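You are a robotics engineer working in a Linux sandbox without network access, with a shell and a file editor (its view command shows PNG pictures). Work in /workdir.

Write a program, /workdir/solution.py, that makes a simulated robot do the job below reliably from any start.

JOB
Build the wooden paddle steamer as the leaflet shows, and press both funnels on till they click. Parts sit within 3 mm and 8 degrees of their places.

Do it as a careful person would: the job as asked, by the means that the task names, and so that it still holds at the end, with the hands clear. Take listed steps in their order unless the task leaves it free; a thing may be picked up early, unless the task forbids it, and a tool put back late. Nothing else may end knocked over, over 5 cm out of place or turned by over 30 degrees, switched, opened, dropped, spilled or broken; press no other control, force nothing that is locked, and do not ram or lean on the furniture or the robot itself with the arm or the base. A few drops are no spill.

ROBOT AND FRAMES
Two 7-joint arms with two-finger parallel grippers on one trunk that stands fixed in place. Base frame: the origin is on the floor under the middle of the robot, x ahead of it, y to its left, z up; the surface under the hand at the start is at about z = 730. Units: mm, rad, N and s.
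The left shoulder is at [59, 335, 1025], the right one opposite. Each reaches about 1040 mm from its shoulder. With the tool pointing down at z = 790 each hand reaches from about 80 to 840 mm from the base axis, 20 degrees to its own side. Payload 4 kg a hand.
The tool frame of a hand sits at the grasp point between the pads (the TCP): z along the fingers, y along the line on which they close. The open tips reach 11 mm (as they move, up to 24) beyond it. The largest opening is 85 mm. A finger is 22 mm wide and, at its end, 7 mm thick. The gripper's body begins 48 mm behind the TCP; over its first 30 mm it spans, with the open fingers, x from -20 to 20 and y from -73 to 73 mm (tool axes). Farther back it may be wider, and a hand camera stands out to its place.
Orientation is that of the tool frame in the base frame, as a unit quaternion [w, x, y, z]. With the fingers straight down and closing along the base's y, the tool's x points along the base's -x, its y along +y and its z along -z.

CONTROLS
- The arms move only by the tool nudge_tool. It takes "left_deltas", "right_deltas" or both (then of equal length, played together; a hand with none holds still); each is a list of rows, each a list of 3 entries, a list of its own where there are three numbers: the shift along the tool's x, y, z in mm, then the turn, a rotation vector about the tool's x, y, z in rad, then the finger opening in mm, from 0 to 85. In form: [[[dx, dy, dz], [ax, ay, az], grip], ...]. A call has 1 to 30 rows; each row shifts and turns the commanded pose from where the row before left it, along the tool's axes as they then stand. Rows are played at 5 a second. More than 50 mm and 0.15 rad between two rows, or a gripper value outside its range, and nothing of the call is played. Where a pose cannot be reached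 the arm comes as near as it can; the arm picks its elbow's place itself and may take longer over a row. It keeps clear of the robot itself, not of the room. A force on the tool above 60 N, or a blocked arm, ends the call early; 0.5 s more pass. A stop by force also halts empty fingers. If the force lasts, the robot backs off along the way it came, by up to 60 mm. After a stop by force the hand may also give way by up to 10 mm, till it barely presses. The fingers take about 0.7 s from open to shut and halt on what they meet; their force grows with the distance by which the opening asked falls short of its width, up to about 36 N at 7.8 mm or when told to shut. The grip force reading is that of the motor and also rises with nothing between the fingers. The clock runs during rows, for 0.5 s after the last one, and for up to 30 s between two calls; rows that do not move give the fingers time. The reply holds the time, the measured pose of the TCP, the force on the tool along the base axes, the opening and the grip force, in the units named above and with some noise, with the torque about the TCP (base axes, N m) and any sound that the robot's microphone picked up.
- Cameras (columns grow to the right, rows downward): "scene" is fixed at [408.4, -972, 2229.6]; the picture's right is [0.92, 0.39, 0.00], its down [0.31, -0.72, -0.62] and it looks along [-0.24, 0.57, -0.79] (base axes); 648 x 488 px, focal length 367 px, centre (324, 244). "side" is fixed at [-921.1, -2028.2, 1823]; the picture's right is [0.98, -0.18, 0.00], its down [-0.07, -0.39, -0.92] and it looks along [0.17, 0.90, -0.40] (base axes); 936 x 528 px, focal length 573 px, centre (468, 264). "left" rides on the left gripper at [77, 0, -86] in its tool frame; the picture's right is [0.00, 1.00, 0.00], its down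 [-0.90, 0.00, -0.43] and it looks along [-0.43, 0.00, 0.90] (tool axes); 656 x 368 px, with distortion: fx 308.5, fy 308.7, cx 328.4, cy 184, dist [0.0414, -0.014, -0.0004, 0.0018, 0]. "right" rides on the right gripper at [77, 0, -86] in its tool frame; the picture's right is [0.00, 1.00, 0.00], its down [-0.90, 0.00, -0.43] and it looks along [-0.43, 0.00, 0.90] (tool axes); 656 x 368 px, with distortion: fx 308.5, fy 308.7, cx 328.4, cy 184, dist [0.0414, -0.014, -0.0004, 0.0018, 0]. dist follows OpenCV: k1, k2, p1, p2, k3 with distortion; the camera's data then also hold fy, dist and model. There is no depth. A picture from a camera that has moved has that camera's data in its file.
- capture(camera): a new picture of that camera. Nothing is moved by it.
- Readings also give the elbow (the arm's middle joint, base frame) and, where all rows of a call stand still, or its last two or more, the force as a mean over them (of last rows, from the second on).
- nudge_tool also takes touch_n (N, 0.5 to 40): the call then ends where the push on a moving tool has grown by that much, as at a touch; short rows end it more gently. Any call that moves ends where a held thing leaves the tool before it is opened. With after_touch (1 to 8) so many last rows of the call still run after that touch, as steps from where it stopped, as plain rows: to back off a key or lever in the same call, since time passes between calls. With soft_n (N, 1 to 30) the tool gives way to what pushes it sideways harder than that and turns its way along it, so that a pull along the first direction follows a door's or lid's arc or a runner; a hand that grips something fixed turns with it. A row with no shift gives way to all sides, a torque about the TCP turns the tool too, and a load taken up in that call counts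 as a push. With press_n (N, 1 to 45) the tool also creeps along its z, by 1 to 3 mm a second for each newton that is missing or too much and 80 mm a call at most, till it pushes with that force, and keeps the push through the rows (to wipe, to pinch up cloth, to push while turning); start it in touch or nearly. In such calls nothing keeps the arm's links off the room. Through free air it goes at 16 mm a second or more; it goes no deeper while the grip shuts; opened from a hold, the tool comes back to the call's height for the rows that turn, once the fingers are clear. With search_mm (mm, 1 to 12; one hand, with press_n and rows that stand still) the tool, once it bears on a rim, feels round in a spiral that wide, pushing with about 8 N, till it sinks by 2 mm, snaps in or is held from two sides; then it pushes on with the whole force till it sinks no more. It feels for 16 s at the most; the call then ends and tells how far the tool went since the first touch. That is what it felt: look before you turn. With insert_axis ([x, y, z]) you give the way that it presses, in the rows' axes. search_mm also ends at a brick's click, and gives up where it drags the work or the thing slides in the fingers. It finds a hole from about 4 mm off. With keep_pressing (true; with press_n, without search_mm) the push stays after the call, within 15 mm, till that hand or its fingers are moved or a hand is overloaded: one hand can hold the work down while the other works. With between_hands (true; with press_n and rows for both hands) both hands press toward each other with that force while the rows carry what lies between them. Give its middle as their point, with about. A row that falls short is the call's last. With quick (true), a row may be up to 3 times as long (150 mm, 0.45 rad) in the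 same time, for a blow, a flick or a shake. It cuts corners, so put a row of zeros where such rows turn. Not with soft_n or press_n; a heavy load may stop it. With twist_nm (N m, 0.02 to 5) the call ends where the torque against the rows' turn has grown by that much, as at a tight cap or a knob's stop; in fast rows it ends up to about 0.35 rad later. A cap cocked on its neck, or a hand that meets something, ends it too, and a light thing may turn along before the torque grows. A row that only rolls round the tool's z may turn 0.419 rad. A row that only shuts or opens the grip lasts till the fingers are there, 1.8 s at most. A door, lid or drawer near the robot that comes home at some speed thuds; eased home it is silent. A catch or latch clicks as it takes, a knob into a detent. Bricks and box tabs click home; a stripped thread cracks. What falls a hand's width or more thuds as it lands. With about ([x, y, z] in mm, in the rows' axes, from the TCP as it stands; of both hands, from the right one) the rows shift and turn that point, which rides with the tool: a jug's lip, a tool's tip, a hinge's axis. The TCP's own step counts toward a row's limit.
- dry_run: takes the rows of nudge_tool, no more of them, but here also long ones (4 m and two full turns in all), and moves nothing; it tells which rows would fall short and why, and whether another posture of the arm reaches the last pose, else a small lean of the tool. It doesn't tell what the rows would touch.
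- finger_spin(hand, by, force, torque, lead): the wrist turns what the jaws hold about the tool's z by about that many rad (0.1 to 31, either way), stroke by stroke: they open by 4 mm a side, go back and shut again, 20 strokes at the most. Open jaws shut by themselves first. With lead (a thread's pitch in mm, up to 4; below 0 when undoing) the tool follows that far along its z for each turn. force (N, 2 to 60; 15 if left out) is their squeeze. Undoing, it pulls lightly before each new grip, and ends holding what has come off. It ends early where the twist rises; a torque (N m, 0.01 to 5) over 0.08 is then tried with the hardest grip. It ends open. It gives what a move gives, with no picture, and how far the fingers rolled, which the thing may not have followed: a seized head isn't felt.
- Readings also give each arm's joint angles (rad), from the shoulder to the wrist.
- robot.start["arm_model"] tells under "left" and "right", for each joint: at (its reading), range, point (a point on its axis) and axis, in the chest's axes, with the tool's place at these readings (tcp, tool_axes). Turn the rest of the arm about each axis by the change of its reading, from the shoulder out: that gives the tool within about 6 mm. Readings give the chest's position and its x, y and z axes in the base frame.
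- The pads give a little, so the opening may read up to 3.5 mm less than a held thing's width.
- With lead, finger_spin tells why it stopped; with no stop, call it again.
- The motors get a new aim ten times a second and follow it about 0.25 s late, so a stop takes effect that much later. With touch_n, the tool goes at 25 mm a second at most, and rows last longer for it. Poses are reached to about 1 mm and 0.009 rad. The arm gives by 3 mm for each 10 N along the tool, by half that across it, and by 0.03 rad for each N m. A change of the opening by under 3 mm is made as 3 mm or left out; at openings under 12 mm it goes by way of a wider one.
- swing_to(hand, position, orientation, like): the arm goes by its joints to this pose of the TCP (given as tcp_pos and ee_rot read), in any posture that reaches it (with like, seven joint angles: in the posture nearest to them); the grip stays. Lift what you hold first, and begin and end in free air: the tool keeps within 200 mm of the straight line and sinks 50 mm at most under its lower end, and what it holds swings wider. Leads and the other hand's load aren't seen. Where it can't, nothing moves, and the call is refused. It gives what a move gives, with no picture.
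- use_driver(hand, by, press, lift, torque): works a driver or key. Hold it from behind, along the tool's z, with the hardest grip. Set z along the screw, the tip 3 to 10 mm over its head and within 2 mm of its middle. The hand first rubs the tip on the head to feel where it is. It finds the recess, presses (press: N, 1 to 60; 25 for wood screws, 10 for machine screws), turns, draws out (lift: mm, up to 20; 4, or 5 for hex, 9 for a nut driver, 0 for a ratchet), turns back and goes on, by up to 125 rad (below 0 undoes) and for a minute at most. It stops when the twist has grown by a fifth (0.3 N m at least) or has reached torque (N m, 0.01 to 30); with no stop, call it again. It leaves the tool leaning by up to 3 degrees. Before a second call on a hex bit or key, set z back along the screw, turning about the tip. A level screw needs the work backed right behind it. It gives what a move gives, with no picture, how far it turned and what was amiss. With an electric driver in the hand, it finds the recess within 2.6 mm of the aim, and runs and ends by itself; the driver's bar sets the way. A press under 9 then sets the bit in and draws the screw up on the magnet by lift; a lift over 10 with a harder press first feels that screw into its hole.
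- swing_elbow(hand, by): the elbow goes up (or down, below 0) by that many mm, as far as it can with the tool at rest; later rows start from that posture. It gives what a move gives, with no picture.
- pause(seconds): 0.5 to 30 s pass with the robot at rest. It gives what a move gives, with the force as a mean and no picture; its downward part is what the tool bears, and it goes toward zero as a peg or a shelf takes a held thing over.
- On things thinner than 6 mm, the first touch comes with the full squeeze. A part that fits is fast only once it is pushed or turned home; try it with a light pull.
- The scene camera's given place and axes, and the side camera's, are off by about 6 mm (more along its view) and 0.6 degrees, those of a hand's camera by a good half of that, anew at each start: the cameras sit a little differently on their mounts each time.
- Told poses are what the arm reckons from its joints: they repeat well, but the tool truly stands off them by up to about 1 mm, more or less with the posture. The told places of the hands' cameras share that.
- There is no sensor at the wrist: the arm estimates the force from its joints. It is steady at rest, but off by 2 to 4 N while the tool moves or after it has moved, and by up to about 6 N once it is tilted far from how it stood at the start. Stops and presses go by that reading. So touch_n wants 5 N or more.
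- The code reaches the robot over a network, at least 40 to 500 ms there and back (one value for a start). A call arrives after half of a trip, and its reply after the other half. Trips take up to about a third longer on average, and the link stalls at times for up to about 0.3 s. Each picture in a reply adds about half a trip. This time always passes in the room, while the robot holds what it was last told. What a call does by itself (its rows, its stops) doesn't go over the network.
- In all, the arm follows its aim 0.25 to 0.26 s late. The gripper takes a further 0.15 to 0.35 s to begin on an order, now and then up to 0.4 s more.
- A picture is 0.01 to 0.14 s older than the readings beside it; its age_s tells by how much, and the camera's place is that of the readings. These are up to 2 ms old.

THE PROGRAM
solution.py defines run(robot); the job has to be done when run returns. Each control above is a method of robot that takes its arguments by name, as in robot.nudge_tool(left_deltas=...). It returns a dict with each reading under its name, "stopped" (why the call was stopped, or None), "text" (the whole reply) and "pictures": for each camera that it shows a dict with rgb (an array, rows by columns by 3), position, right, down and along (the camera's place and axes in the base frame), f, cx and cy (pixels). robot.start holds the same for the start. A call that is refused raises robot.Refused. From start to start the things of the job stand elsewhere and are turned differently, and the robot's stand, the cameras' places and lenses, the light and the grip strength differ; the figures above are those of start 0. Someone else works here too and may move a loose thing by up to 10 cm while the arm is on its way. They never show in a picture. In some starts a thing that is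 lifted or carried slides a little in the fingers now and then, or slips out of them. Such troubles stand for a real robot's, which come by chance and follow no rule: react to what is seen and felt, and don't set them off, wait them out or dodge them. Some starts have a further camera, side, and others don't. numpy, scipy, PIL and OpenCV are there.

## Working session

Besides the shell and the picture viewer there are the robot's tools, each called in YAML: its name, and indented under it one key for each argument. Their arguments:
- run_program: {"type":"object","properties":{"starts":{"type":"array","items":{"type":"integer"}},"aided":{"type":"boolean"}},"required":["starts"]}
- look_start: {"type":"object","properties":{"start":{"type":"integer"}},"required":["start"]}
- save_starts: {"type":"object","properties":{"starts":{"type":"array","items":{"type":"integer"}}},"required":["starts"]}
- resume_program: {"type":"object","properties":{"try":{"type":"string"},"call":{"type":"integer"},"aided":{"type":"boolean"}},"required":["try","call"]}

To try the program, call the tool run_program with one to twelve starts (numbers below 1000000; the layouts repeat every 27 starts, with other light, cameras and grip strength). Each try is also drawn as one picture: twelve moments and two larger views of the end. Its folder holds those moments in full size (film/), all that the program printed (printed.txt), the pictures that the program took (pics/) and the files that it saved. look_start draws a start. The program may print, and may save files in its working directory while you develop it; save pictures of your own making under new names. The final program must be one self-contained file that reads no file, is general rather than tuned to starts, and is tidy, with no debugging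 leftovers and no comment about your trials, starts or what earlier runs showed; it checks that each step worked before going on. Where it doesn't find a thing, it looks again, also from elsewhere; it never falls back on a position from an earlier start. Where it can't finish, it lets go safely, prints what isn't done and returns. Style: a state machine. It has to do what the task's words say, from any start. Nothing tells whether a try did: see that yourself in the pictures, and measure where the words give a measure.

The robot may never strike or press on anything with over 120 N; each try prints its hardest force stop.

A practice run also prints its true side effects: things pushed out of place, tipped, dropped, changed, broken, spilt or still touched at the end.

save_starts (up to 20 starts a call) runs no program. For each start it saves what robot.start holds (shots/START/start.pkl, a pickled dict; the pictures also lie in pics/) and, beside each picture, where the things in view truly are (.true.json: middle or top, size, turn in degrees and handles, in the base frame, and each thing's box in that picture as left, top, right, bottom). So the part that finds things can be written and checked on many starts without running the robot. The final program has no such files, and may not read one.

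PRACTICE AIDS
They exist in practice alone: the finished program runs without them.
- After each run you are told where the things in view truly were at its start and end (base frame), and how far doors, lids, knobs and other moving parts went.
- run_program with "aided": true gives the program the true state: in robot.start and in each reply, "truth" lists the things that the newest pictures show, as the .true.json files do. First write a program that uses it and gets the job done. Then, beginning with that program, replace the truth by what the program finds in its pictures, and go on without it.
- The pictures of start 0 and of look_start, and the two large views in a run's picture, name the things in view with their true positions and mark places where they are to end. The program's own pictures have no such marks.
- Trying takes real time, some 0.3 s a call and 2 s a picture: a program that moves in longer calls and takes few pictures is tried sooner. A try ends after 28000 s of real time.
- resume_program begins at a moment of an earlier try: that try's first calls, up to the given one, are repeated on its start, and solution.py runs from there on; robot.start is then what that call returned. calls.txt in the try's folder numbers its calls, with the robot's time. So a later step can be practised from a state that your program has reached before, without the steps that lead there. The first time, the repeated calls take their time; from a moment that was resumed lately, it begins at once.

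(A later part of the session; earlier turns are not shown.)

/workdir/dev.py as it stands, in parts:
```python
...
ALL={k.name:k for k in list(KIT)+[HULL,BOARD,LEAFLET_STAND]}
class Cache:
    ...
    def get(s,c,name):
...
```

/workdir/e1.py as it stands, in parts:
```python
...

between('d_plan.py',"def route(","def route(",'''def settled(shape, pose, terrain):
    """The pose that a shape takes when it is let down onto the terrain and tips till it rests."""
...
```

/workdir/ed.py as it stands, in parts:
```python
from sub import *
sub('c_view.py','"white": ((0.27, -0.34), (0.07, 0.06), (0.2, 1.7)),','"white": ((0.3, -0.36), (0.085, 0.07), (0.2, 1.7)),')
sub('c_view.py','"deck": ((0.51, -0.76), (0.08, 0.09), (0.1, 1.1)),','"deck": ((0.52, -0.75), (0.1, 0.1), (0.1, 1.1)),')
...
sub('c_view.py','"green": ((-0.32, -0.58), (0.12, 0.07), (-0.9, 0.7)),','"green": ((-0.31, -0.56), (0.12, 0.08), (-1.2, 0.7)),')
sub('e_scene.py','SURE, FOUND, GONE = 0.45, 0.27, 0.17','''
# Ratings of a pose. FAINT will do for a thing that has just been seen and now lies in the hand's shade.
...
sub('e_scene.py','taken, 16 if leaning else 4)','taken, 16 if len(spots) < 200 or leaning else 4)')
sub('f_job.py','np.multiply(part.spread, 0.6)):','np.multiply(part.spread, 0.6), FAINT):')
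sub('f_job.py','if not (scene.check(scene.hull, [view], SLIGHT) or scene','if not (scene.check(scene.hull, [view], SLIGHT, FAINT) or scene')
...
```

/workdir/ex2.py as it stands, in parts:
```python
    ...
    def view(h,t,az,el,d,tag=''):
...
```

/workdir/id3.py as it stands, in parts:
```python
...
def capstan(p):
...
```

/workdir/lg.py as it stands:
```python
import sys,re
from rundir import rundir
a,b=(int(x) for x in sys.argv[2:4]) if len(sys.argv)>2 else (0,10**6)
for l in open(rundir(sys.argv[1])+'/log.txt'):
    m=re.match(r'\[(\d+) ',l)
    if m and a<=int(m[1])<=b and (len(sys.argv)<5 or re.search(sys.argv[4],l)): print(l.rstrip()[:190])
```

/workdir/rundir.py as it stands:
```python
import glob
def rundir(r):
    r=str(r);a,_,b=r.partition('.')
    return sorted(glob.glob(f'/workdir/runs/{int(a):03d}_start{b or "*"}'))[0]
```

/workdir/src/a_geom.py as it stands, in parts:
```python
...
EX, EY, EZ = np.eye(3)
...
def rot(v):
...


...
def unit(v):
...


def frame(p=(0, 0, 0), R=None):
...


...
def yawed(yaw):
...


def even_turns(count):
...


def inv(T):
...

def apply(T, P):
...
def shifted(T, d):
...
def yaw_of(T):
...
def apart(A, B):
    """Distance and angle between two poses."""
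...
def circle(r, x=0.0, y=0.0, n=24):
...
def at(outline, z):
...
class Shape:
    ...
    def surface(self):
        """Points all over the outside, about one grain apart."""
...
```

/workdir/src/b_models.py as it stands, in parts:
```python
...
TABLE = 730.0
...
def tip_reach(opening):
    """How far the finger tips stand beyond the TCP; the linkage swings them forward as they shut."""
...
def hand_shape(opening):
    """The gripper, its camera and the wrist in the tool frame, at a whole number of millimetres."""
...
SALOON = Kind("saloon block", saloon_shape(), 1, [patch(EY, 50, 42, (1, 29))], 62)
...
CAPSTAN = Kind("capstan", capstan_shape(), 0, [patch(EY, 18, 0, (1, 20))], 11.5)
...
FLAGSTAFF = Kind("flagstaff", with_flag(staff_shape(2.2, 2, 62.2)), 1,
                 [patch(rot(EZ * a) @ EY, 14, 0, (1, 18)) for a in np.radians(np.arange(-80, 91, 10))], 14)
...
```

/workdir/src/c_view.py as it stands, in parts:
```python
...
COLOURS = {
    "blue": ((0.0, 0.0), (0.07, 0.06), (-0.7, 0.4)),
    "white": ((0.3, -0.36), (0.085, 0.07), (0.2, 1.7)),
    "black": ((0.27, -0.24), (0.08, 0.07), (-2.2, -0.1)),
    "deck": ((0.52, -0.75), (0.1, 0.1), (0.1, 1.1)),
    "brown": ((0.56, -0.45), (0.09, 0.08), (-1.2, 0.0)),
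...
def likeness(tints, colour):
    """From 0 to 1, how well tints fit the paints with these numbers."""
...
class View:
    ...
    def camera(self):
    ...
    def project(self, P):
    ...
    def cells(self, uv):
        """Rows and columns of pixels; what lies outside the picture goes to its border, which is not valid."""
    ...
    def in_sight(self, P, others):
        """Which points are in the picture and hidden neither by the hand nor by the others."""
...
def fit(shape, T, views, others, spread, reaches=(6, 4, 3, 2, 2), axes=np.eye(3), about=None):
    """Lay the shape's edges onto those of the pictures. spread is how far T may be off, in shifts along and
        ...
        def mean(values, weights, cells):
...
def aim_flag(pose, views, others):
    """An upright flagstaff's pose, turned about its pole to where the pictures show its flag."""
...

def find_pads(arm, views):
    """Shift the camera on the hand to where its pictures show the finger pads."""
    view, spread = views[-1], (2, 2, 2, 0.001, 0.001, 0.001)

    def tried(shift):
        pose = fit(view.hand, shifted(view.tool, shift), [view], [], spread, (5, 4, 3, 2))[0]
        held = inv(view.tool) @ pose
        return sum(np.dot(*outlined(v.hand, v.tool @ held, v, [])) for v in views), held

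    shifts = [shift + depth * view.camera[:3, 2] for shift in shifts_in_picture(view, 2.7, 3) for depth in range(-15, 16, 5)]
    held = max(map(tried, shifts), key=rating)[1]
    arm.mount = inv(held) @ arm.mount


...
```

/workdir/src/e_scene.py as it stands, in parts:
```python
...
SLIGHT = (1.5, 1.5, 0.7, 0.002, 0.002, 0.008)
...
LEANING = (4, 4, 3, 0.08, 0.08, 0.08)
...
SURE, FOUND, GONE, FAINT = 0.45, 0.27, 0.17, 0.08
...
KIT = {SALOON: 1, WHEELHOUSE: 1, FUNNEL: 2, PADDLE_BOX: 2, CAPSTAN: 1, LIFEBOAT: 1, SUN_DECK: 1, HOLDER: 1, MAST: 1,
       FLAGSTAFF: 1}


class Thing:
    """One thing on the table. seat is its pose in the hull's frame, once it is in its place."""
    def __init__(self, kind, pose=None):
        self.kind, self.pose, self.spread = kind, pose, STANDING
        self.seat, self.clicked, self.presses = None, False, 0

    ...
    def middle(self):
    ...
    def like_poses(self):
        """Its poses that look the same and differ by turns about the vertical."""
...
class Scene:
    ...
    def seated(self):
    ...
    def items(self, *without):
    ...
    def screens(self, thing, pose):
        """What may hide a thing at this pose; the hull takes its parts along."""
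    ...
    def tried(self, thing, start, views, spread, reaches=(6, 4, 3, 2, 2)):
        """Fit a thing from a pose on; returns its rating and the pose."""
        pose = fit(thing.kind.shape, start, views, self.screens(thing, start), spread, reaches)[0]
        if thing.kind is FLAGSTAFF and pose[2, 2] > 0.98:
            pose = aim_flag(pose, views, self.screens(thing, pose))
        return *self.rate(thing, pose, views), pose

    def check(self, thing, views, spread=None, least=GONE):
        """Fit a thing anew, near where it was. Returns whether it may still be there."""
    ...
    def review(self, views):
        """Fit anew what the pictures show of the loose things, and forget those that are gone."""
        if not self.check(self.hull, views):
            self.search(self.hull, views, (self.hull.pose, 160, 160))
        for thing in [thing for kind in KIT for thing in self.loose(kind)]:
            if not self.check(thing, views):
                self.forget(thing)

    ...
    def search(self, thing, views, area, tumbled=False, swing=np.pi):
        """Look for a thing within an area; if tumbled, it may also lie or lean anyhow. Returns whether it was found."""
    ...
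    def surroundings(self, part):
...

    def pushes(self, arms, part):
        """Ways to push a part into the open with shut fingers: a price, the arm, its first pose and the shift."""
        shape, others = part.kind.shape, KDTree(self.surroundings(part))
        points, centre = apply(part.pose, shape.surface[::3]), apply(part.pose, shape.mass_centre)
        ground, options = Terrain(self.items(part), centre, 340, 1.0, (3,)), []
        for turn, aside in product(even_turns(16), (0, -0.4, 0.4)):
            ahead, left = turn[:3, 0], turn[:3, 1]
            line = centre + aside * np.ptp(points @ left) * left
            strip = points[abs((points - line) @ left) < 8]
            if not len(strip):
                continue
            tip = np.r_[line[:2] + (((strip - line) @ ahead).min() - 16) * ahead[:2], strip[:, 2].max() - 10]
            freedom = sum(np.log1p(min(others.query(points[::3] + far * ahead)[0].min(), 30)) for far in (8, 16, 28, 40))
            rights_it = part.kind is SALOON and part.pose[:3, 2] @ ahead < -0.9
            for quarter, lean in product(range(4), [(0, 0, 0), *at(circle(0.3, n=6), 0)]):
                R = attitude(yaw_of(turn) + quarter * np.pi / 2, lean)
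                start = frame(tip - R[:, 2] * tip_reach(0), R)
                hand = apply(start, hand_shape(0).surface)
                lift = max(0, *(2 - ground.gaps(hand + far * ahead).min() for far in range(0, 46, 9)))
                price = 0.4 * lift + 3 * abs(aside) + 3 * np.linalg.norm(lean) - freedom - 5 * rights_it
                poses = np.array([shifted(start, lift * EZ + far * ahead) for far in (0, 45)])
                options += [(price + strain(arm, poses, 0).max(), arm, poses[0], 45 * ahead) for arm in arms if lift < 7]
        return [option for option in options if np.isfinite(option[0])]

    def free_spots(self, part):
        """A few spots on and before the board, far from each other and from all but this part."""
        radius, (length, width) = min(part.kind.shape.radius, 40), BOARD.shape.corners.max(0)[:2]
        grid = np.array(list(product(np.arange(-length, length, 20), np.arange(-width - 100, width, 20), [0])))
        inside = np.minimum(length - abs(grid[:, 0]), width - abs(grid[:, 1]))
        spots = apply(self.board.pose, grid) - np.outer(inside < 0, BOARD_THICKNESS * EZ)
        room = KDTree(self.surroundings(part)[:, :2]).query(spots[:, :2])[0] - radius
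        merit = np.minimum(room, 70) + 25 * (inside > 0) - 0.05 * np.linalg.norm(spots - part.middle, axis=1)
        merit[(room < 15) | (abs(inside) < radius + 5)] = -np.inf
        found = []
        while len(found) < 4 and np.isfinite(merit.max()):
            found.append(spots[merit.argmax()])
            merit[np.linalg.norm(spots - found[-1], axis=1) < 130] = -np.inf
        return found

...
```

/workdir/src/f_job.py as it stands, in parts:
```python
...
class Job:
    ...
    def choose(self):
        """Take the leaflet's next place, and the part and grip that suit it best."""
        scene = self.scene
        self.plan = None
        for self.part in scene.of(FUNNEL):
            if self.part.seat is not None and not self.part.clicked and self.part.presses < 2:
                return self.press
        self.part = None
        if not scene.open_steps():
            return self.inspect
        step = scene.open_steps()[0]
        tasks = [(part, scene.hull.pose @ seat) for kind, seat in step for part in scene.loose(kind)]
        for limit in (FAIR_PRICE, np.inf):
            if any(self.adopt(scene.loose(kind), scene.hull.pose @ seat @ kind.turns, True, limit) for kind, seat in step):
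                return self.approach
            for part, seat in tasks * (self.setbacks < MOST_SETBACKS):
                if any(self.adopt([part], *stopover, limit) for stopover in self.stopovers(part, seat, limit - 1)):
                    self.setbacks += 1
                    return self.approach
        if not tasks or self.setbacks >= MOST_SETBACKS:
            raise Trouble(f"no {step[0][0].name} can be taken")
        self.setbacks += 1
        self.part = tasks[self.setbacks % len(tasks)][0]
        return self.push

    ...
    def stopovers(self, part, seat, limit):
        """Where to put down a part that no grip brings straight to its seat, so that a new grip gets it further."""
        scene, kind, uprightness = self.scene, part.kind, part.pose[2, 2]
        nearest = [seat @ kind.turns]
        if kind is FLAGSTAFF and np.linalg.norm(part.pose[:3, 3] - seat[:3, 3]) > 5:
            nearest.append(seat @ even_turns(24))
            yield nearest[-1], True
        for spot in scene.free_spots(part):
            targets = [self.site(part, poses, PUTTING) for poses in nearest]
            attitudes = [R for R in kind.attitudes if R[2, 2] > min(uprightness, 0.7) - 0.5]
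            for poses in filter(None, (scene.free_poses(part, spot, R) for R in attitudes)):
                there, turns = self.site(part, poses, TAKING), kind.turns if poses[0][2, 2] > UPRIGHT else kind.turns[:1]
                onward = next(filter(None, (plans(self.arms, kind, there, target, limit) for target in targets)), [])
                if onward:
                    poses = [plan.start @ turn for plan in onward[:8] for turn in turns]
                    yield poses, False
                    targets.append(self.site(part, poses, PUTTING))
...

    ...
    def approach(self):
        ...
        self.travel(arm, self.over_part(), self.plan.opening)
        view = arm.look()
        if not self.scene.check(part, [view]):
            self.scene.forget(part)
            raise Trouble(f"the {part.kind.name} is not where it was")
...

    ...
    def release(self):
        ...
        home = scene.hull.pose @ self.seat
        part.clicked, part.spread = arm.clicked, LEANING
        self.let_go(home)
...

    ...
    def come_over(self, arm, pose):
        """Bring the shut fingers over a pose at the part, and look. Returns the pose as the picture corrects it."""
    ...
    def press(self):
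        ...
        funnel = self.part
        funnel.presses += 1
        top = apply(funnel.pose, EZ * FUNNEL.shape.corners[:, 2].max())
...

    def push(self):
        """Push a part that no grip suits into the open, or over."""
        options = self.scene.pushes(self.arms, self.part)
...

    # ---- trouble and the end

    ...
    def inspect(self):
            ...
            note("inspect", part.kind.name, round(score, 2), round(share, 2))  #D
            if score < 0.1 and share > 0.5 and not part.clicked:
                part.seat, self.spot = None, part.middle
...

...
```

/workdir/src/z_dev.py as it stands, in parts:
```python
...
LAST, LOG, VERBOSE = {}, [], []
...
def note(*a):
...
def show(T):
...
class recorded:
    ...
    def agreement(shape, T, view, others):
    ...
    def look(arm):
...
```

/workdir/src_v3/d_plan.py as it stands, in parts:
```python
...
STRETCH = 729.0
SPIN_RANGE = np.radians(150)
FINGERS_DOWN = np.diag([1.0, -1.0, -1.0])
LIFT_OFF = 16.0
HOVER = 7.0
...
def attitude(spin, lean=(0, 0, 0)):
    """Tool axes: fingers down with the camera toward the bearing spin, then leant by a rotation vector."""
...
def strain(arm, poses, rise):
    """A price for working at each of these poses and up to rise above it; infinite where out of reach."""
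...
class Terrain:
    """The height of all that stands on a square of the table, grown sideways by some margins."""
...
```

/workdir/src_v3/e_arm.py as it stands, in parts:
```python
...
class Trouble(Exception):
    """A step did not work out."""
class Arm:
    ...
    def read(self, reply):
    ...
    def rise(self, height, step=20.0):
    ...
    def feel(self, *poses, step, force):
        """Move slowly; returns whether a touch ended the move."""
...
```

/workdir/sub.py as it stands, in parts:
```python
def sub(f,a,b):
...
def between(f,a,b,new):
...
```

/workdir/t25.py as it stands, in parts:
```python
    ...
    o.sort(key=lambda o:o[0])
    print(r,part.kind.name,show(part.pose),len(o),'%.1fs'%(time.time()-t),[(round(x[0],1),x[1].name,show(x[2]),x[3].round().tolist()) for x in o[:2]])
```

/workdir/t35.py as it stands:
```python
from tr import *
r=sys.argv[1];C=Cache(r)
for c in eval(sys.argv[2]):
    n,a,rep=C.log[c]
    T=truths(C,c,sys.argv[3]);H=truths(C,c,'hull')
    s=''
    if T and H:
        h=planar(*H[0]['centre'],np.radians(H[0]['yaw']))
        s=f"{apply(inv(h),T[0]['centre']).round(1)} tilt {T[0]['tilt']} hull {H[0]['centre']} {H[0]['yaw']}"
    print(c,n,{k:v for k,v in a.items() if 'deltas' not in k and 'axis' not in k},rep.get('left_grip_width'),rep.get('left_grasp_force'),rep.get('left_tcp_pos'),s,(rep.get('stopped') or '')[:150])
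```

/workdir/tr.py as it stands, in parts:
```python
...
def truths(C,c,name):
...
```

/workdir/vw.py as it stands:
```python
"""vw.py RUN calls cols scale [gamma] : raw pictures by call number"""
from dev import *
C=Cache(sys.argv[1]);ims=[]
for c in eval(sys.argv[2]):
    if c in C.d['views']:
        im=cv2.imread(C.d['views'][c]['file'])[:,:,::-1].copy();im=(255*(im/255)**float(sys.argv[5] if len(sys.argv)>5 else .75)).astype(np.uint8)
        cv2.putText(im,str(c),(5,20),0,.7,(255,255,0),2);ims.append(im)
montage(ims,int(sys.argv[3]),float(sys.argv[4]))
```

```bash
cd /workdir && python lg.py 25.12 0 2000 '== capstan|== life|== mast|TROUBLE'; python lg.py 25.11 0 2000 '== capstan|== life|== mast|TROUBLE'
```

```text
[66 159s] TROUBLE carry the part slipped out of the fingers (705.2 63.8 836.6|116.7 -121.0 16.1)
[122 272s] TROUBLE carry the part slipped out of the fingers (707.1 172.0 857.7|-173.1 -41.9 -12.1)
[177 372s] TROUBLE carry the part slipped out of the fingers (697.4 22.9 859.8|-140.5 5.2 10.0)
[220 474s] TROUBLE carry the part slipped out of the fingers (705.9 -221.4 848.3|118.3 135.0 0.9)
[263 562s] TROUBLE carry the part slipped out of the fingers (572.8 -254.0 825.9|-174.3 -34.9 7.5)
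[311 693s] TROUBLE carry the part slipped out of the fingers (550.5 -262.1 839.7|-142.2 -30.4 -69.8)
[352 798s] TROUBLE approach the paddle box is not where it was (549.7 -336.9 819.7|-94.4 -70.6 -71.3)
[382 877s] == capstan right 7.1 w 18 lean [16, 74] [18.87  0.   24.41] 34 28
[388 891s] == lifeboat left 5.6 w 24 lean [32, 32] [ 8.35  0.   27.77] 40 34
[401 914s] TROUBLE carry the part slipped out of the fingers (615.8 187.0 847.8|-176.8 -6.4 -3.0)
[412 929s] == lifeboat left 2.3 w 24 lean [0, 0] [ 0.    0.   31.75] 40 34
[433 974s] == capstan right 3.0 w 18 lean [0, 8] [18.06  0.   19.06] 34 28 STOPOVER (671.2 -349.8 747.2|-58.0 -75.6 -58.2)
[445 995s] TROUBLE carry the part slipped out of the fingers (663.8 -333.6 788.6|153.4 -86.2 8.8)
[456 1013s] == capstan right 5.9 w 18 lean [24, 66] [19.17  0.   23.34] 34 28
[502 1161s] TROUBLE back_off the capstan does not go onto its pins (576.8 -179.9 822.9|141.7 -20.3 94.9)
[520 1191s] == capstan right 6.7 w 18 lean [24, 66] [19.17  0.   23.34] 34 28
[542 1245s] == mast left 2.1 w 16 lean [8, 8] [ 2.23  0.   78.35] 32 26
[555 1273s] TROUBLE carry the part slipped out of the fingers (646.3 90.4 928.0|171.9 -44.3 11.7)
[587 1354s] == mast left 5.7 w 16 lean [8, 8] [18.87  0.   70.48] 32 26 STOPOVER (526.8 269.7 745.2|-99.7 -41.3 -101.7)
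[598 1374s] TROUBLE carry the part slipped out of the fingers (700.1 150.1 883.9|-178.6 -15.8 -11.7)
[609 1390s] == mast left 5.9 w 16 lean [2, 8] [18.97  0.   65.81] 32 26 STOPOVER (536.2 262.5 745.2|-89.7 -51.8 -91.4)
[636 1461s] == mast left 7.1 w 16 lean [24, 65] [19.89  0.   74.6 ] 32 26
[667 1542s] TROUBLE inspect the lifeboat has left its place (612.7 -37.4 1011.2|156.9 -85.7 3.0)
[676 1557s] == lifeboat left 7.8 w 24 lean [8, 8] [ 2.19  0.   33.05] 40 34
[45 105s] TROUBLE carry the part slipped out of the fingers (744.7 23.6 838.0|119.5 -99.6 34.5)
[109 218s] TROUBLE carry the part slipped out of the fingers (654.6 243.7 892.8|-170.3 -57.3 -0.4)
[188 346s] TROUBLE carry the part slipped out of the fingers (751.5 -78.8 848.7|-162.0 -64.4 -18.8)
[233 425s] TROUBLE carry the part slipped out of the fingers (565.4 342.9 821.4|177.1 23.3 -12.9)
[279 516s] TROUBLE carry the part slipped out of the fingers (604.1 -139.4 823.9|178.1 -0.7 25.2)
[313 586s] == capstan right 1.9 w 18 lean [0, 0] [ 0.    0.   25.81] 34 28
[325 604s] TROUBLE carry the part slipped out of the fingers (671.3 -159.5 829.8|175.9 36.1 -0.2)
[336 616s] == capstan right 7.1 w 18 lean [16, 74] [18.87  0.   24.41] 34 28
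[361 675s] TROUBLE align the hand has no room the way it holds the capstan (644.6 -76.5 830.5|-82.0 75.7 65.4)
[379 703s] == capstan right 8.2 w 18 lean [8, 82] [18.06  0.   22.23] 34 28
[402 747s] == lifeboat left 5.7 w 24 lean [32, 32] [ 8.35  0.   30.97] 40 34
[415 768s] TROUBLE carry the part slipped out of the fingers (600.4 361.7 842.8|-124.7 -96.2 -21.3)
[426 778s] == lifeboat left 2.6 w 24 lean [16, 16] [ 4.34  0.   27.67] 40 34
[448 825s] == mast left 2.0 w 16 lean [0, 0] [ 0.    0.   77.05] 32 26
[480 877s] TROUBLE carry the part slipped out of the fingers (622.9 322.6 845.2|177.7 -28.5 0.2)
[514 957s] TROUBLE release the flagstaff does not yet stand as the leaflet shows (573.7 326.0 852.8|102.1 -61.8 79.5)
```

```bash
cd /workdir && python lg.py 25.12 460 502 | cut -c1-150; sed -i "s/rep.get('left_grip_width'),rep.get('left_grasp_force'),rep.get('left_tcp_pos')/rep.get(sys.argv[4]+'_tcp_pos')/" t35.py; python t35.py 25.12 "range(464,482)" capstan right | cut -c1-170; python vw.py 25.12 "[469,471,479,537]" 2 1; python lg.py 25.12 655 700 | cut -c1-150
```

```text
[461 1032s]    check capstan 0.4 1.0 (-0.2 0.1 -0.9|-0.2 -0.0 0.0)
[463 1038s] at take (-0.2 -0.0 -0.7|0.1 0.2 -0.1) [ 0.6 -2.1 -1.9]
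[464 1038s]    check capstan 0.31 1.0 (-0.6 0.2 0.0|-0.0 -0.0 0.0)
[465 1040s] width 16.8 [ 0.9 -1.8 -1.7]
[468 1045s] held 0.36 (-0.0 -0.0 0.1|-0.0 0.0 -0.0) 0.37 (-0.1 -0.0 0.1|-0.0 0.0 -0.0)
[468 1045s]    check hull 0.19 0.05 (0.0 0.7 0.4|0.0 -0.0 -0.1)
[468 1045s]    off (0.9 1.3 35.5|0.4 -0.2 0.0)
[470 1048s] held 0.31 (-0.0 -0.0 0.1|-0.0 0.0 -0.0) 0.33 (-0.5 -0.0 -0.1|0.0 1.2 -0.0)
[470 1048s]    check hull 0.45 0.08 (-0.4 0.2 0.1|0.0 0.0 -0.0)
[470 1048s]    off (0.1 -0.5 16.7|-0.3 0.0 0.0)
[471 1051s] insert [ 0.07 -0.26  9.89] [ 0.3 -1.4 -0.6]
[472 1054s] push 12 {}  [-0.6 -2.7 12.4] 824.7
[473 1070s] push 10 {'search_mm': 3}  [ 0.9 -4.   7.7] 824.6
[474 1073s] push 12 {}  [ 0.2 -4.  11.3] 824.5
[474 1073s] left [0.07 3.94 9.39]
[475 1073s] held 0.24 (0.1 -0.1 0.0|0.0 0.2 0.0) 0.26 (4.2 -0.1 -1.9|0.0 -3.0 -0.0)
[475 1073s]    check hull 0.17 0.08 (-0.4 -0.1 0.1|0.0 0.0 0.1)
[475 1073s]    off (0.5 -3.5 9.7|-0.1 1.1 0.0)
[477 1075s] held 0.28 (0.1 -0.1 0.1|0.0 0.2 -0.0) 0.3 (-0.2 -0.1 -0.2|0.0 1.3 0.0)
[477 1075s]    check hull 0.21 0.09 (0.3 0.1 0.1|0.0 0.0 -0.1)
[477 1075s]    off (0.4 -4.1 16.5|0.2 0.5 -0.0)
[479 1077s] held 0.19 (0.1 -0.1 0.0|-0.0 0.2 -0.0) 0.2 (-0.2 -0.1 -0.2|0.0 1.2 -0.0)
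[479 1077s]    check hull 0.05 0.08 (0.0 -0.0 -0.0|0.0 0.0 -0.0)
[479 1077s]    off (0.3 -0.2 16.0|-0.1 -0.2 -0.0)
[480 1080s] insert [-0.1  -0.5   9.84] [ 1.7 -2.7 -0.3]
[481 1083s] push 12 {}  [ 0.  -1.9 10.7] 824.8
[482 1100s] push 10 {'search_mm': 4}  [ 3.1 -0.6  6.9] 824.5
[483 1102s] push 12 {}  [ 1.6 -1.1 11.8] 824.4
[483 1102s] left [-1.2  -1.    9.14]
[484 1102s] held 0.21 (0.3 -0.1 -0.0|0.0 0.3 0.0) 0.22 (0.2 -0.1 -0.2|-0.0 0.7 -0.0)
[484 1102s]    check hull 0.09 0.09 (-0.4 -0.3 0.1|-0.0 0.0 0.1)
[484 1102s]    off (0.5 1.5 9.4|-0.3 1.2 0.0)
[486 1105s] held 0.3 (0.2 -0.1 0.1|-0.0 0.4 -0.0) 0.29 (0.2 -0.1 -0.1|-0.0 0.8 -0.0)
[486 1105s]    check hull 0.21 0.07 (0.1 0.2 -0.0|-0.0 0.0 -0.0)
[486 1105s]    off (1.6 2.0 15.9|0.1 0.2 -0.0)
[488 1106s] held 0.25 (0.1 -0.1 0.1|0.0 0.4 -0.0) 0.25 (-0.0 -0.1 0.1|0.0 1.0 -0.0)
[488 1106s]    check hull 0.09 0.08 (0.1 0.3 -0.1|-0.0 0.0 -0.0)
[488 1106s]    off (0.0 0.2 17.1|0.1 0.3 -0.0)
[489 1110s] insert [0.26 0.27 9.47] [ 1.6 -2.6  0.2]
[490 1112s] push 12 {}  [-1.5 -1.3 12.2] 824.7
[491 1129s] push 10 {'search_mm': 5}  [ 6.3 -3.7  6.9] 823.7
[492 1132s] push 12 {}  [ 3.  -5.  12.1] 823.6
[492 1132s] left [-2.74 -4.73  8.17]
[493 1132s] held 0.22 (0.7 -0.0 0.1|-0.0 0.6 -0.0) 0.26 (2.9 -0.1 -1.6|0.0 3.2 0.0)
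[493 1132s]    check hull 0.29 0.08 (0.1 0.1 0.2|0.0 -0.0 0.1)
[493 1132s]    off (1.1 5.4 9.2|-0.4 1.0 0.0)
[495 1134s] held 0.17 (0.8 -0.1 0.0|0.0 0.1 -0.0) 0.26 (5.2 -0.1 -2.5|-0.0 -2.1 -0.0)
[495 1134s]    check hull 0.39 0.08 (0.1 -0.4 -0.1|-0.0 0.0 0.0)
[495 1134s]    off (4.2 4.8 15.6|0.0 -0.6 0.0)
[497 1136s] held 0.06 (0.8 -0.1 -0.0|0.0 0.0 0.0) 0.13 (5.0 -0.1 -2.2|0.0 -2.3 0.0)
[497 1136s]    check hull 0.03 0.08 (0.2 0.2 -0.0|0.0 0.0 -0.1)
[497 1136s]    off (-0.4 -0.6 16.0|-0.1 -0.2 -0.0)
[498 1140s] insert [-0.89 -0.67  8.28] [ 2.2 -3.5  0.5]
[499 1142s] push 12 {}  [ 0.8 -2.8 12. ] 823.1
[500 1159s] push 10 {'search_mm': 6}  [ 5.1 -5.3  3.2] 823.1
[501 1161s] push 12 {}  [ 2.5 -5.  11.5] 822.9
[501 1161s] left [-2.19 -7.17  7.78]
[502 1161s] held 0.13 (1.0 -0.1 0.1|0.0 0.3 -0.0) 0.15 (4.2 -0.1 -2.0|-0.0 0.9 -0.0)
[502 1161s]    check hull 0.08 0.05 (-0.0 0.2 0.1|-0.0 -0.0 0.1)
[502 1161s]    off (-1.1 7.0 9.0|-0.5 1.6 0.0)
[502 1161s] TROUBLE back_off the capstan does not go onto its pins (576.8 -179.9 822.9|141.7 -20.3 94.9)
464 capture {'camera': 'right'} None [325.1  56.7 -48. ] tilt 89 hull [600.0, -19.0, 796.0] -91.0 
465 nudge_tool {} [661.2, -354.9, 768.6] [324.1  56.7 -48. ] tilt 89 hull [600.0, -19.0, 796.0] -91.0 
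466 nudge_tool {} [661.5, -355.0, 784.3] [324.1  56.7 -33. ] tilt 89 hull [600.0, -19.0, 796.0] -91.0 
467 nudge_tool {} [577.3, -173.8, 851.0] [161.   -1.2  40. ] tilt 178 hull [600.0, -19.0, 796.0] -91.0 
468 capture {'camera': 'right'} None [161.   -1.2  40. ] tilt 178 hull [600.0, -19.0, 796.0] -91.0 
469 nudge_tool {'touch_n': 12} [578.6, -172.8, 831.8] [160.    0.8  21. ] tilt 178 hull [600.0, -19.0, 796.0] -91.0 
470 capture {'camera': 'right'} None [160.    0.8  21. ] tilt 178 hull [600.0, -19.0, 796.0] -91.0 
471 nudge_tool {'touch_n': 12} [578.7, -173.4, 825.0] [160.    0.8  15. ] tilt 179 hull [600.0, -19.0, 796.0] -91.0 stopped in row 9 (right hand): the force on the tool c
472 nudge_tool {'press_n': 12} [578.9, -173.5, 824.7] [161.    0.8  14. ] tilt 179 hull [600.0, -19.0, 796.0] -91.0 
473 nudge_tool {'press_n': 10, 'search_mm': 3} [578.4, -169.3, 824.6] [156.    0.7  14. ] tilt 180 hull [600.0, -19.0, 796.0] -91.0 
474 nudge_tool {'press_n': 12} [578.7, -169.2, 824.5] [156.    0.7  14. ] tilt 180 hull [600.0, -19.0, 796.0] -91.0 
475 capture {'camera': 'right'} None [156.    0.7  14. ] tilt 180 hull [600.0, -19.0, 796.0] -91.0 
476 nudge_tool {} [579.2, -168.9, 831.6] [156.    0.7  21. ] tilt 179 hull [600.0, -19.0, 796.0] -91.0 
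477 capture {'camera': 'right'} None [156.    0.7  21. ] tilt 179 hull [600.0, -19.0, 796.0] -91.0 
478 nudge_tool {'touch_n': 12} [578.2, -172.8, 831.3] [159.   -0.2  21. ] tilt 179 hull [600.0, -19.0, 796.0] -91.0 
479 capture {'camera': 'right'} None [159.    0.8  21. ] tilt 179 hull [600.0, -19.0, 796.0] -91.0 
480 nudge_tool {'touch_n': 12} [578.3, -173.5, 825.1] [160.    0.8  15. ] tilt 179 hull [600.0, -19.0, 796.0] -91.0 stopped in row 9 (right hand): the force on the tool c
481 nudge_tool {'press_n': 12} [578.2, -173.4, 824.8] [160.   -0.2  14. ] tilt 180 hull [601.0, -19.0, 796.0] -91.0 
[657 1526s]    check hull 0.66 0.32 (0.3 -0.1 -0.1|-0.1 0.1 -0.2)
[657 1526s]    check mast 0.53 0.99 (0.2 -0.2 -0.1|-0.1 0.0 -0.1)
[657 1526s]    seat mast (0.2 -0.2 -0.1|-0.1 0.0 0.0)
[667 1542s]    check hull 0.69 0.53 (-0.4 -0.5 -0.9|0.1 0.2 0.1)
[667 1542s]    check mast holder 0.71 1.0 (1.9 0.5 -0.2|0.0 -0.0 -0.1)
[667 1542s] inspect saloon block 0.43 0.08
[667 1542s] inspect funnel 0.7 1.0
[667 1542s] inspect paddle box 0.63 1.0
[667 1542s] inspect flagstaff 0.66 0.96
[667 1542s] inspect sun deck 0.66 0.58
[667 1542s] inspect funnel 0.72 1.0
[667 1542s] inspect wheelhouse 0.81 1.0
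[667 1542s] inspect paddle box 0.64 1.0
[667 1542s] inspect lifeboat 0.1 0.93
[667 1542s] TROUBLE inspect the lifeboat has left its place (612.7 -37.4 1011.2|156.9 -85.7 3.0)
[676 1557s]    check hull 0.66 0.48 (0.0 0.1 0.1|0.1 -0.1 0.0)
[676 1557s]    check lifeboat 0.07 1.0 (-0.2 -0.4 -0.2|0.0 0.0 -2.5)
[676 1557s]    check mast holder 0.57 1.0 (-0.9 0.0 0.0|0.0 0.0 0.0)
[676 1557s] search lifeboat [0.7  0.6  0.6  0.43 0.42 0.42 0.38]
[676 1557s]    found (612.1 103.3 790.3|-0.0 0.0 54.4) up [-0. -0.  1.]
[676 1557s]    seat lifeboat (-2.7 -8.1 -0.3|0.3 0.0 -34.8)
[676 1557s] == lifeboat left 7.8 w 24 lean [8, 8] [ 2.19  0.   33.05] 40 34
[681 1576s]    check lifeboat 0.89 1.0 (-0.2 0.1 -0.3|-0.0 -0.0 -0.5)
[683 1582s] at take (0.1 -0.5 0.8|0.1 -0.5 -0.2) [-0.6 -1.4  1.6]
[684 1582s]    check lifeboat 0.86 1.0 (-0.3 0.0 -0.3|0.0 -0.0 -0.1)
[685 1584s] width 23.6 [-0.8 -0.6  2.9]
[688 1592s] held 0.64 (-0.0 0.0 0.2|0.0 0.3 -0.1) 0.72 (-0.4 0.1 0.5|0.1 1.1 -0.2)
[688 1592s]    check hull 0.56 0.24 (-0.1 -0.3 -0.7|-0.0 0.0 0.0)
[688 1592s]    off (0.2 -0.6 33.1|0.1 0.3 -0.2)
[690 1594s] held 0.66 (-0.0 -0.0 0.1|0.0 0.5 -0.1) 0.72 (-0.2 0.0 -0.0|0.1 1.5 -0.3)
[690 1594s]    check hull 0.53 0.16 (-0.2 0.3 0.0|-0.0 0.0 0.0)
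[690 1594s]    off (-0.1 0.1 14.0|-0.1 0.1 0.1)
[691 1598s] insert [0.18 0.11 0.64] [-0.4 -1.   2.6]
[692 1599s] push 12 {}  [-2.8  0.8 12.2] 823.4
[692 1599s] left [0.18 0.11 0.54]
[693 1599s] held 0.6 (0.0 0.0 0.1|0.1 0.5 -0.1) 0.67 (-0.2 0.0 -0.2|0.1 1.8 -0.3)
[693 1599s]    check hull 0.37 0.15 (0.0 -0.3 0.2|0.0 0.0 -0.1)
[693 1599s]    off (-0.1 -0.2 0.2|-0.2 0.1 0.1)
[697 1605s]    check hull 0.62 0.28 (0.1 0.3 -0.3|-0.0 0.0 0.0)
[697 1605s]    check lifeboat 0.83 1.0 (0.0 0.0 -0.1|0.0 0.0 1.2)
[697 1605s]    seat lifeboat (0.0 0.0 -0.1|0.0 0.0 1.2)
```

```bash
cd /workdir && python lg.py 25.12 503 521 'capstan' | cut -c1-150; cat > t39.py <<'E'
from tr import *
C=Cache('25.12');last=None
for c in range(420,len(C.log)):
    T=truths(C,c,'lifeboat')
    if T and (T[0]['centre'],T[0]['yaw'],T[0]['tilt'])!=last:
        last=(T[0]['centre'],T[0]['yaw'],T[0]['tilt']);print(c,C.log[c][0],last,C.log[c][2].get('left_tcp_pos'))
E
python t39.py | head -30; cat runs/0{18,24,25}*/log.txt | grep '] inspect' | awk '{print $(NF-1),$NF,$4,$5}' | awk '$2>0.5' | sort -n | head -14
```

```text
[520 1191s]    check capstan 0.14 1.0 (-11.1 -2.8 4.1|-0.0 4.5 0.0)
[520 1191s] search capstan [0.31 0.28 0.27 0.27 0.25 0.25 0.2 ]
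[520 1191s]    seat capstan (-10.9 -185.8 -42.6|-55.1 -77.2 -55.0)
[520 1191s] == capstan right 6.7 w 18 lean [24, 66] [19.17  0.   23.34] 34 28
420 capture ([577.0, 280.0, 748.0], -167.0, 0) None
421 nudge_tool ([577.0, 279.0, 748.0], -167.0, 0) [578.5, 280.0, 770.9]
422 nudge_tool ([577.0, 280.0, 764.0], -167.0, 0) [579.2, 280.1, 786.8]
423 nudge_tool ([601.0, 106.0, 834.0], 89.0, 1) [601.8, 104.6, 856.9]
424 capture ([601.0, 106.0, 834.0], 89.0, 0) None
425 nudge_tool ([602.0, 107.0, 814.0], 89.0, 0) [603.5, 106.1, 836.8]
427 nudge_tool ([602.0, 106.0, 800.0], 89.0, 0) [603.5, 105.1, 823.0]
430 nudge_tool ([602.0, 106.0, 800.0], 90.0, 0) [603.3, 105.1, 822.9]
493 capture ([602.0, 104.0, 801.0], 90.0, 0) None
494 nudge_tool ([611.0, 103.0, 800.0], 54.0, 0) [397.3, 504.2, 1020.9]
685 nudge_tool ([610.0, 103.0, 800.0], 56.0, 0) [610.1, 101.1, 823.7]
686 nudge_tool ([610.0, 103.0, 825.0], 56.0, 0) [610.1, 101.1, 848.8]
687 nudge_tool ([603.0, 107.0, 834.0], -90.0, 0) [604.2, 109.4, 857.2]
688 capture ([603.0, 107.0, 833.0], -90.0, 0) None
689 nudge_tool ([602.0, 106.0, 814.0], -90.0, 0) [603.3, 108.9, 836.9]
690 capture ([602.0, 106.0, 814.0], -89.0, 0) None
691 nudge_tool ([603.0, 106.0, 800.0], -90.0, 0) [603.7, 109.0, 823.5]
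0.1 0.93 lifeboat 0.1
0.26 0.6 sun deck
0.29 1.0 capstan 0.29
0.31 1.0 capstan 0.31
0.32 1.0 capstan 0.32
0.33 1.0 capstan 0.33
0.33 1.0 paddle box
0.33 1.0 paddle box
0.34 1.0 capstan 0.34
0.34 1.0 capstan 0.34
0.34 1.0 funnel 0.34
0.35 1.0 capstan 0.35
0.35 1.0 capstan 0.35
0.36 1.0 capstan 0.36
```

```bash
cd /workdir && cat > t40.py <<'E'
from tr import *
VERBOSE.clear();tiles=[]
def dark(v,T,z,n,others):
    sight=unit(apply(inv(T),v.camera[:3,3])-z*EZ);f=sight[2]*n
    if f<.1: return None
    P=apply(T,at(np.vstack([circle(1.5,n=8),circle(6.2,n=16)]),z));seen=v.in_sight(P,others)
    b=v.tints[v.cells(v.project(P))];g=likeness(b,list(COLOURS).index('green'))
    return f'{"foot" if n<0 else "top"} f{f:.2f} s{seen.mean():.1f} dB {np.median(b[:8,2])-np.median(b[8:,2]):.2f}'
for d in sorted(glob.glob('/workdir/runs/0[12]*')):
    r=d.split('/')[-1].replace('_start','.')
    try: L=open(d+'/log.txt').read()
    except: continue
    if not re.search(r'== capstan.*lean \[\d+, [5-9]\d\]',L): continue
    C=Cache(r)
    for l in L.splitlines():
        c=int(l[1:].split()[0]) if l[0]=='[' else 0
        if re.search('== capstan|TROUBLE.*capstan',l): print(r,l[:100])
        if 'check capstan' in l:
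            F=[f for f in C.d['fits'][c] if f[0]=='capstan' and f[2]==c]
            if not F: continue
            f=max(F,key=lambda f:f[4][0]);T=f[1]
            if abs(T[2,2])>.5: continue
            v=C.view(c);O=[(ALL[n].shape,p) for n,p in f[3]]
            if np.linalg.norm(v.camera[:3,3]-T[:3,3])>250: continue
            T2=T@frame((0,0,20.4),rot(np.pi*EX))
            print('   ',c,[round(float(agreement(CAPSTAN.shape,fit(CAPSTAN.shape,X,[v],O,SLIGHT,(3,2))[0],v,O)[0]),2) for X in (T,T2)],dark(v,T,0,-1,O) or dark(v,T,20.4,1,O))
            u=v.project(apply(T,10*EZ)).astype(int);im=cv2.getRectSubPix(v.rgb.clip(0,255).astype(np.uint8),(90,90),(float(u[0]),float(u[1])))
            im=cv2.resize(im,None,fx=2,fy=2);cv2.putText(im,f'{r} {c}',(2,12),0,.45,(255,255,0));tiles.append(im)
while len(tiles)%7: tiles.append(tiles[0]*0)
cv2.imwrite('v/a.png',np.vstack([np.hstack(tiles[i:i+7]) for i in range(0,len(tiles),7)])[...,::-1])
E
python t40.py
```

```text
025.11 [313 586s] == capstan right 1.9 w 18 lean [0, 0] [ 0.    0.   25.81] 34 28 
025.11 [336 616s] == capstan right 7.1 w 18 lean [16, 74] [18.87  0.   24.41] 34 28 
    341 [0.34, 0.39] foot f0.17 s1.0 dB -0.03
    344 [0.31, 0.35] foot f0.28 s1.0 dB 0.04
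025.11 [361 675s] TROUBLE align the hand has no room the way it holds the capstan (644.6 -76.5 830.5|-82.0 
025.11 [379 703s] == capstan right 8.2 w 18 lean [8, 82] [18.06  0.   22.23] 34 28 
    384 [0.42, 0.35] top f0.59 s1.0 dB 0.06
    387 [0.35, 0.29] top f0.74 s1.0 dB 0.14
025.12 [382 877s] == capstan right 7.1 w 18 lean [16, 74] [18.87  0.   24.41] 34 28 
    388 [0.4, 0.42] None
025.12 [433 974s] == capstan right 3.0 w 18 lean [0, 8] [18.06  0.   19.06] 34 28 STOPOVER (671.2 -349.8 74
    439 [0.43, 0.39] foot f0.35 s1.0 dB -0.87
    442 [0.35, 0.32] foot f0.38 s1.0 dB -0.85
025.12 [456 1013s] == capstan right 5.9 w 18 lean [24, 66] [19.17  0.   23.34] 34 28 
    461 [0.45, 0.46] top f0.67 s1.0 dB -1.13
    464 [0.36, 0.39] top f0.84 s1.0 dB -0.90
025.12 [502 1161s] TROUBLE back_off the capstan does not go onto its pins (576.8 -179.9 822.9|141.7 -20.3 9
025.12 [520 1191s] == capstan right 6.7 w 18 lean [24, 66] [19.17  0.   23.34] 34 28 
    526 [0.39, 0.34] top f0.65 s1.0 dB -0.01
    529 [0.55, 0.44] top f0.87 s1.0 dB 0.10
```

View /workdir/v/a.png

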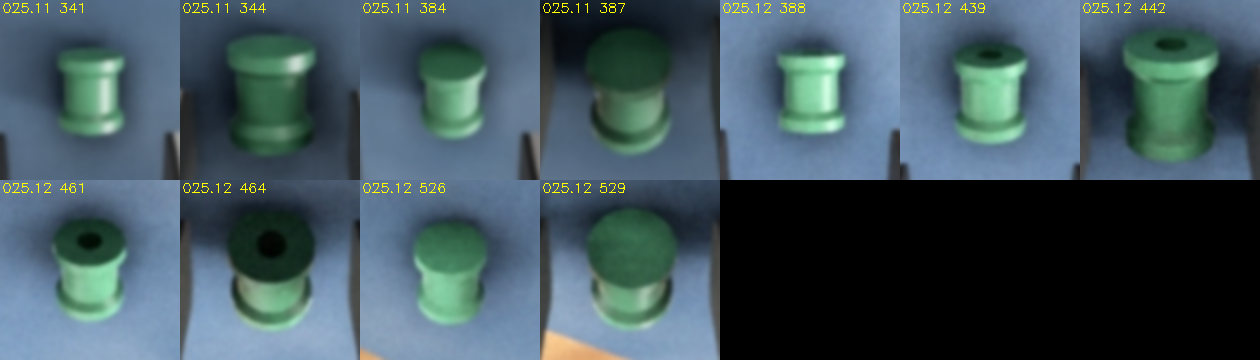

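```bash
cd /workdir && rm -rf src_v4 && cp -r src src_v4 && python t25.py | cut -c1-175 > o1.txt; python - <<'E'
from sub import *
sub('c_view.py','''def find_pads(arm, views):''','''def find_foot(pose, views, others):
    """A capstan's pose, turned end over end if need be: its ends differ only by the dark hole in its foot."""
    height, evidence = CAPSTAN.shape.corners[:, 2].max(), 0
    for view, end in product(views, (-1, 1)):
        P = apply(pose, at(np.vstack([circle(1.5, n=8), circle(6.2, n=16)]), height * (end > 0)))
        sight = view.camera[:3, 3] - P[0]
        facing = unit(sight) @ pose[:3, 2]
        if end * facing > 0.15 and view.in_sight(P, others).all():
            shade = view.tints[view.cells(view.project(P))][:, 2]
            evidence += (np.median(shade[:8]) - np.median(shade[8:]) + 0.35) * facing / (sight @ sight)
    return pose if evidence >= 0 else pose @ frame(height * EZ, rot(np.pi * EX))


def find_pads(arm, views):''')
sub('e_scene.py','''            pose = aim_flag(pose, views, self.screens(thing, pose))
''','''            pose = aim_flag(pose, views, self.screens(thing, pose))
        if thing.kind is CAPSTAN:
            pose = find_foot(pose, views, self.screens(thing, pose))
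''')
sub('e_scene.py','''        if not self.check(self.hull, views):
''','''        if not self.check(self.hull, views, least=FOUND):
''')
between('e_scene.py','''    def pushes(self, arms, part):''','''    def free_spots''','''    def strokes(self, arms, thing, sides, asides):
        """How shut fingers can push a thing, from so many sides and so far off its middle. Yields the way
        that the thing will go, and for that way the options: a price, the arm, its first pose and its shift."""
        shape, moving = thing.kind.shape, [thing] + self.seated() * (thing is self.hull)
        points, centre = apply(thing.pose, shape.surface[::3]), apply(thing.pose, shape.mass_centre)
        whole, ground = (Terrain(self.items(*without), centre, 340 + shape.radius, 1.0, (3,)) for without in ([], moving))
        for turn, aside in product(yawed(yaw_of(thing.pose)) @ even_turns(sides), asides):
            ahead, left, options = turn[:3, 0], turn[:3, 1], []
            line = centre + aside * np.ptp(points @ left) * left
            strip = points[abs((points - line) @ left) < 8]
            if not len(strip):
                continue
            depths = (strip - line) @ ahead
            tip = np.r_[line[:2] + (depths.min() - 18) * ahead[:2], strip[depths < depths.min() + 6, 2].max() - 10]
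            for quarter, lean in product(range(4), [(0, 0, 0), *at(circle(0.3, n=6), 0)]):
                R = attitude(yaw_of(turn) + quarter * np.pi / 2, lean)
                start = frame(tip - R[:, 2] * tip_reach(0), R)
                hand = apply(start, hand_shape(0).surface)
                gaps = [whole.gaps(hand).min()] + [ground.gaps(hand + far * ahead).min() for far in range(9, STROKE + 1, 9)]
                lift = max(0, 2 - min(gaps))
                price = 0.4 * lift + 3 * abs(aside) + 3 * np.linalg.norm(lean)
                poses = np.array([shifted(start, lift * EZ + far * ahead) for far in (0, STROKE)])
                options += [(price + strain(arm, poses, 0).max(), arm, poses[0], STROKE * ahead) for arm in arms if lift < 7]
            offsets = (points - tip) * (1, 1, 0)
            yield unit(offsets[np.linalg.norm(offsets, axis=1).argmin()]), options

    def pushes(self, arms, part):
        """The strokes that push a part into the open, into reach or onto its foot, or the hull away from it.
        Each has what it gains taken off its price, and ends with the thing that it pushes."""
        points, others, hull = apply(part.pose, part.kind.shape.surface[::9]), KDTree(self.surroundings(part)), self.hull

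        def room(way):
            return sum(np.log1p(min(others.query(points + far * way)[0].min(), 30)) for far in (8, 16, 28, 40))

        found = []
        for way, options in self.strokes(arms, part, 16, (0, -0.4, 0.4)):
            rights_it = part.kind is SALOON and part.pose[:3, 2] @ way < -0.9
            found.append((room(way) + 5 * rights_it + 0.01 * way @ (EASY_REACH - part.middle), options, part))
        if points[:, 2].min() < hull.pose[2, 3] + 5 and not hull.pushes:
            found += [(room(-way) - 2, options, hull) for way, options in self.strokes(arms, hull, 4, (0,))]
        return [(price - gain, *rest, thing) for gain, options, thing in found for price, *rest in options if np.isfinite(price)]

''')
sub('e_scene.py','''self.seat, self.clicked, self.presses = None, False, 0''','''self.seat, self.clicked, self.pushes = None, False, 0''')
sub('e_scene.py','''       FLAGSTAFF: 1}
''','''       FLAGSTAFF: 1}

STROKE = 45
''')
sub('d_plan.py','''SPIN_RANGE = np.radians(150)
''','''SPIN_RANGE = np.radians(150)
EASY_REACH = np.array([550, 0, TABLE])
''')
sub('f_job.py','self.part.presses < 2','self.part.pushes < 2')
sub('f_job.py','funnel.presses += 1','funnel.pushes += 1')
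sub('f_job.py','part.clicked, part.spread = arm.clicked, LEANING','part.clicked, part.spread = arm.clicked, LEANING')
between('f_job.py','''        """Push a part that no grip suits into the open, or over."""''','''    # ---- trouble and the end''','''        """Push a part that no grip suits to where one will, or push the hull away from it."""
        scene = self.scene
        options = scene.pushes(self.arms, self.part)
        if not options:
            raise Trouble(f"the fingers cannot get at the {self.part.kind.name}")
        _, arm, start, way, self.part = min(options, key=lambda option: option[0]
                                            + 3 * sum(apart(option[2], pose)[0] < 15 for _, pose in self.failed))
        note("== push", self.part.kind.name, show(start), way)  #D
        self.failed.append((arm, start))
        start = self.come_over(arm, start)
        arm.feel(start, step=4, force=9)
        if arm.pose[2, 3] < start[2, 3] + 4:
            arm.feel(shifted(arm.pose, way), step=4, force=12)
            self.part.pushes += 1
        arm.rise(50)
        if self.part is not scene.hull:
            scene.things.remove(self.part)
        return self.look_around

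''')
sub('f_job.py','''            attitudes = [R for R in kind.attitudes if R[2, 2] > min(uprightness, 0.7) - 0.5]
''','''            attitudes = [R for R in kind.attitudes if R[2, 2] > min(uprightness, 0.7) - 0.5] + [part.like_poses()[0][:3, :3]]
''')
sub('f_job.py','''        view = arm.look()
        if not self.scene.check(part, [view], np.multiply(part.spread, 0.6), FAINT):
            raise Trouble(f"the {part.kind.name} is not between the fingers")''','''        view, axis = arm.look(), part.pose[:3, 2]
        if not self.scene.check(part, [view], np.multiply(part.spread, 0.6), FAINT) or part.pose[:3, 2] @ axis < 0:
            raise Trouble(f"the {part.kind.name} is not between the fingers as planned")''')
sub('f_job.py','if score < 0.1 and share','if score < GONE and share')
E
sed -i 's/x\[3\].round().tolist()) for/x[3].round().tolist(),x[4].kind.name[:4]) for/; s/round(x\[0\],1)/round(float(x[0]),1)/; s/in o\[:2\]/in o[:1]/' t25.py; python t25.py | cut -c1-175 > o2.txt; paste -d'\n' <(sed 's/np.float64//g' o1.txt | cut -c1-150) o2.txt
```

```text
17.0 paddle box (589.7 -341.2 749.5|44.0 98.8 98.0) 837 5.2s [((-12.9), 'right', '(550.0 -306.2 774.3|176.5 -35.1 0.0)', [42.0, -17.0, 0.0]), ((-12.9)
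17.0 paddle box (589.7 -341.2 749.5|44.0 98.8 98.0) 758 5.4s [(-11.5, 'right', '(640.4 -369.9 774.5|164.1 -73.9 0.0)', [-30.0, 34.0, 0.0], 'padd')]
17.1 paddle box (664.6 -147.1 761.7|73.7 98.3 80.0) 259 1.6s [((-9.2), 'right', '(652.3 -169.2 782.8|180.0 0.0 0.0)', [45.0, 0.0, 0.0]), ((-8.9), 'rig
17.1 paddle box (664.6 -147.1 761.7|73.7 98.3 80.0) 270 1.8s [(-8.1, 'right', '(656.3 -183.1 780.2|176.7 34.3 0.0)', [42.0, 17.0, 0.0], 'padd')]
17.2 lifeboat (580.4 303.6 738.6|0.0 0.1 45.2) 181 1.5s [((-9.6), 'left', '(614.9 303.5 770.5|68.9 -166.3 -0.0)', [-32.0, 32.0, 0.0]), ((-8.9), 'left'
17.2 lifeboat (580.4 303.6 738.6|0.0 0.1 45.2) 242 1.7s [(-10.0, 'left', '(578.3 300.9 803.4|135.6 -118.4 0.0)', [6.0, -45.0, 0.0], 'hull')]
```

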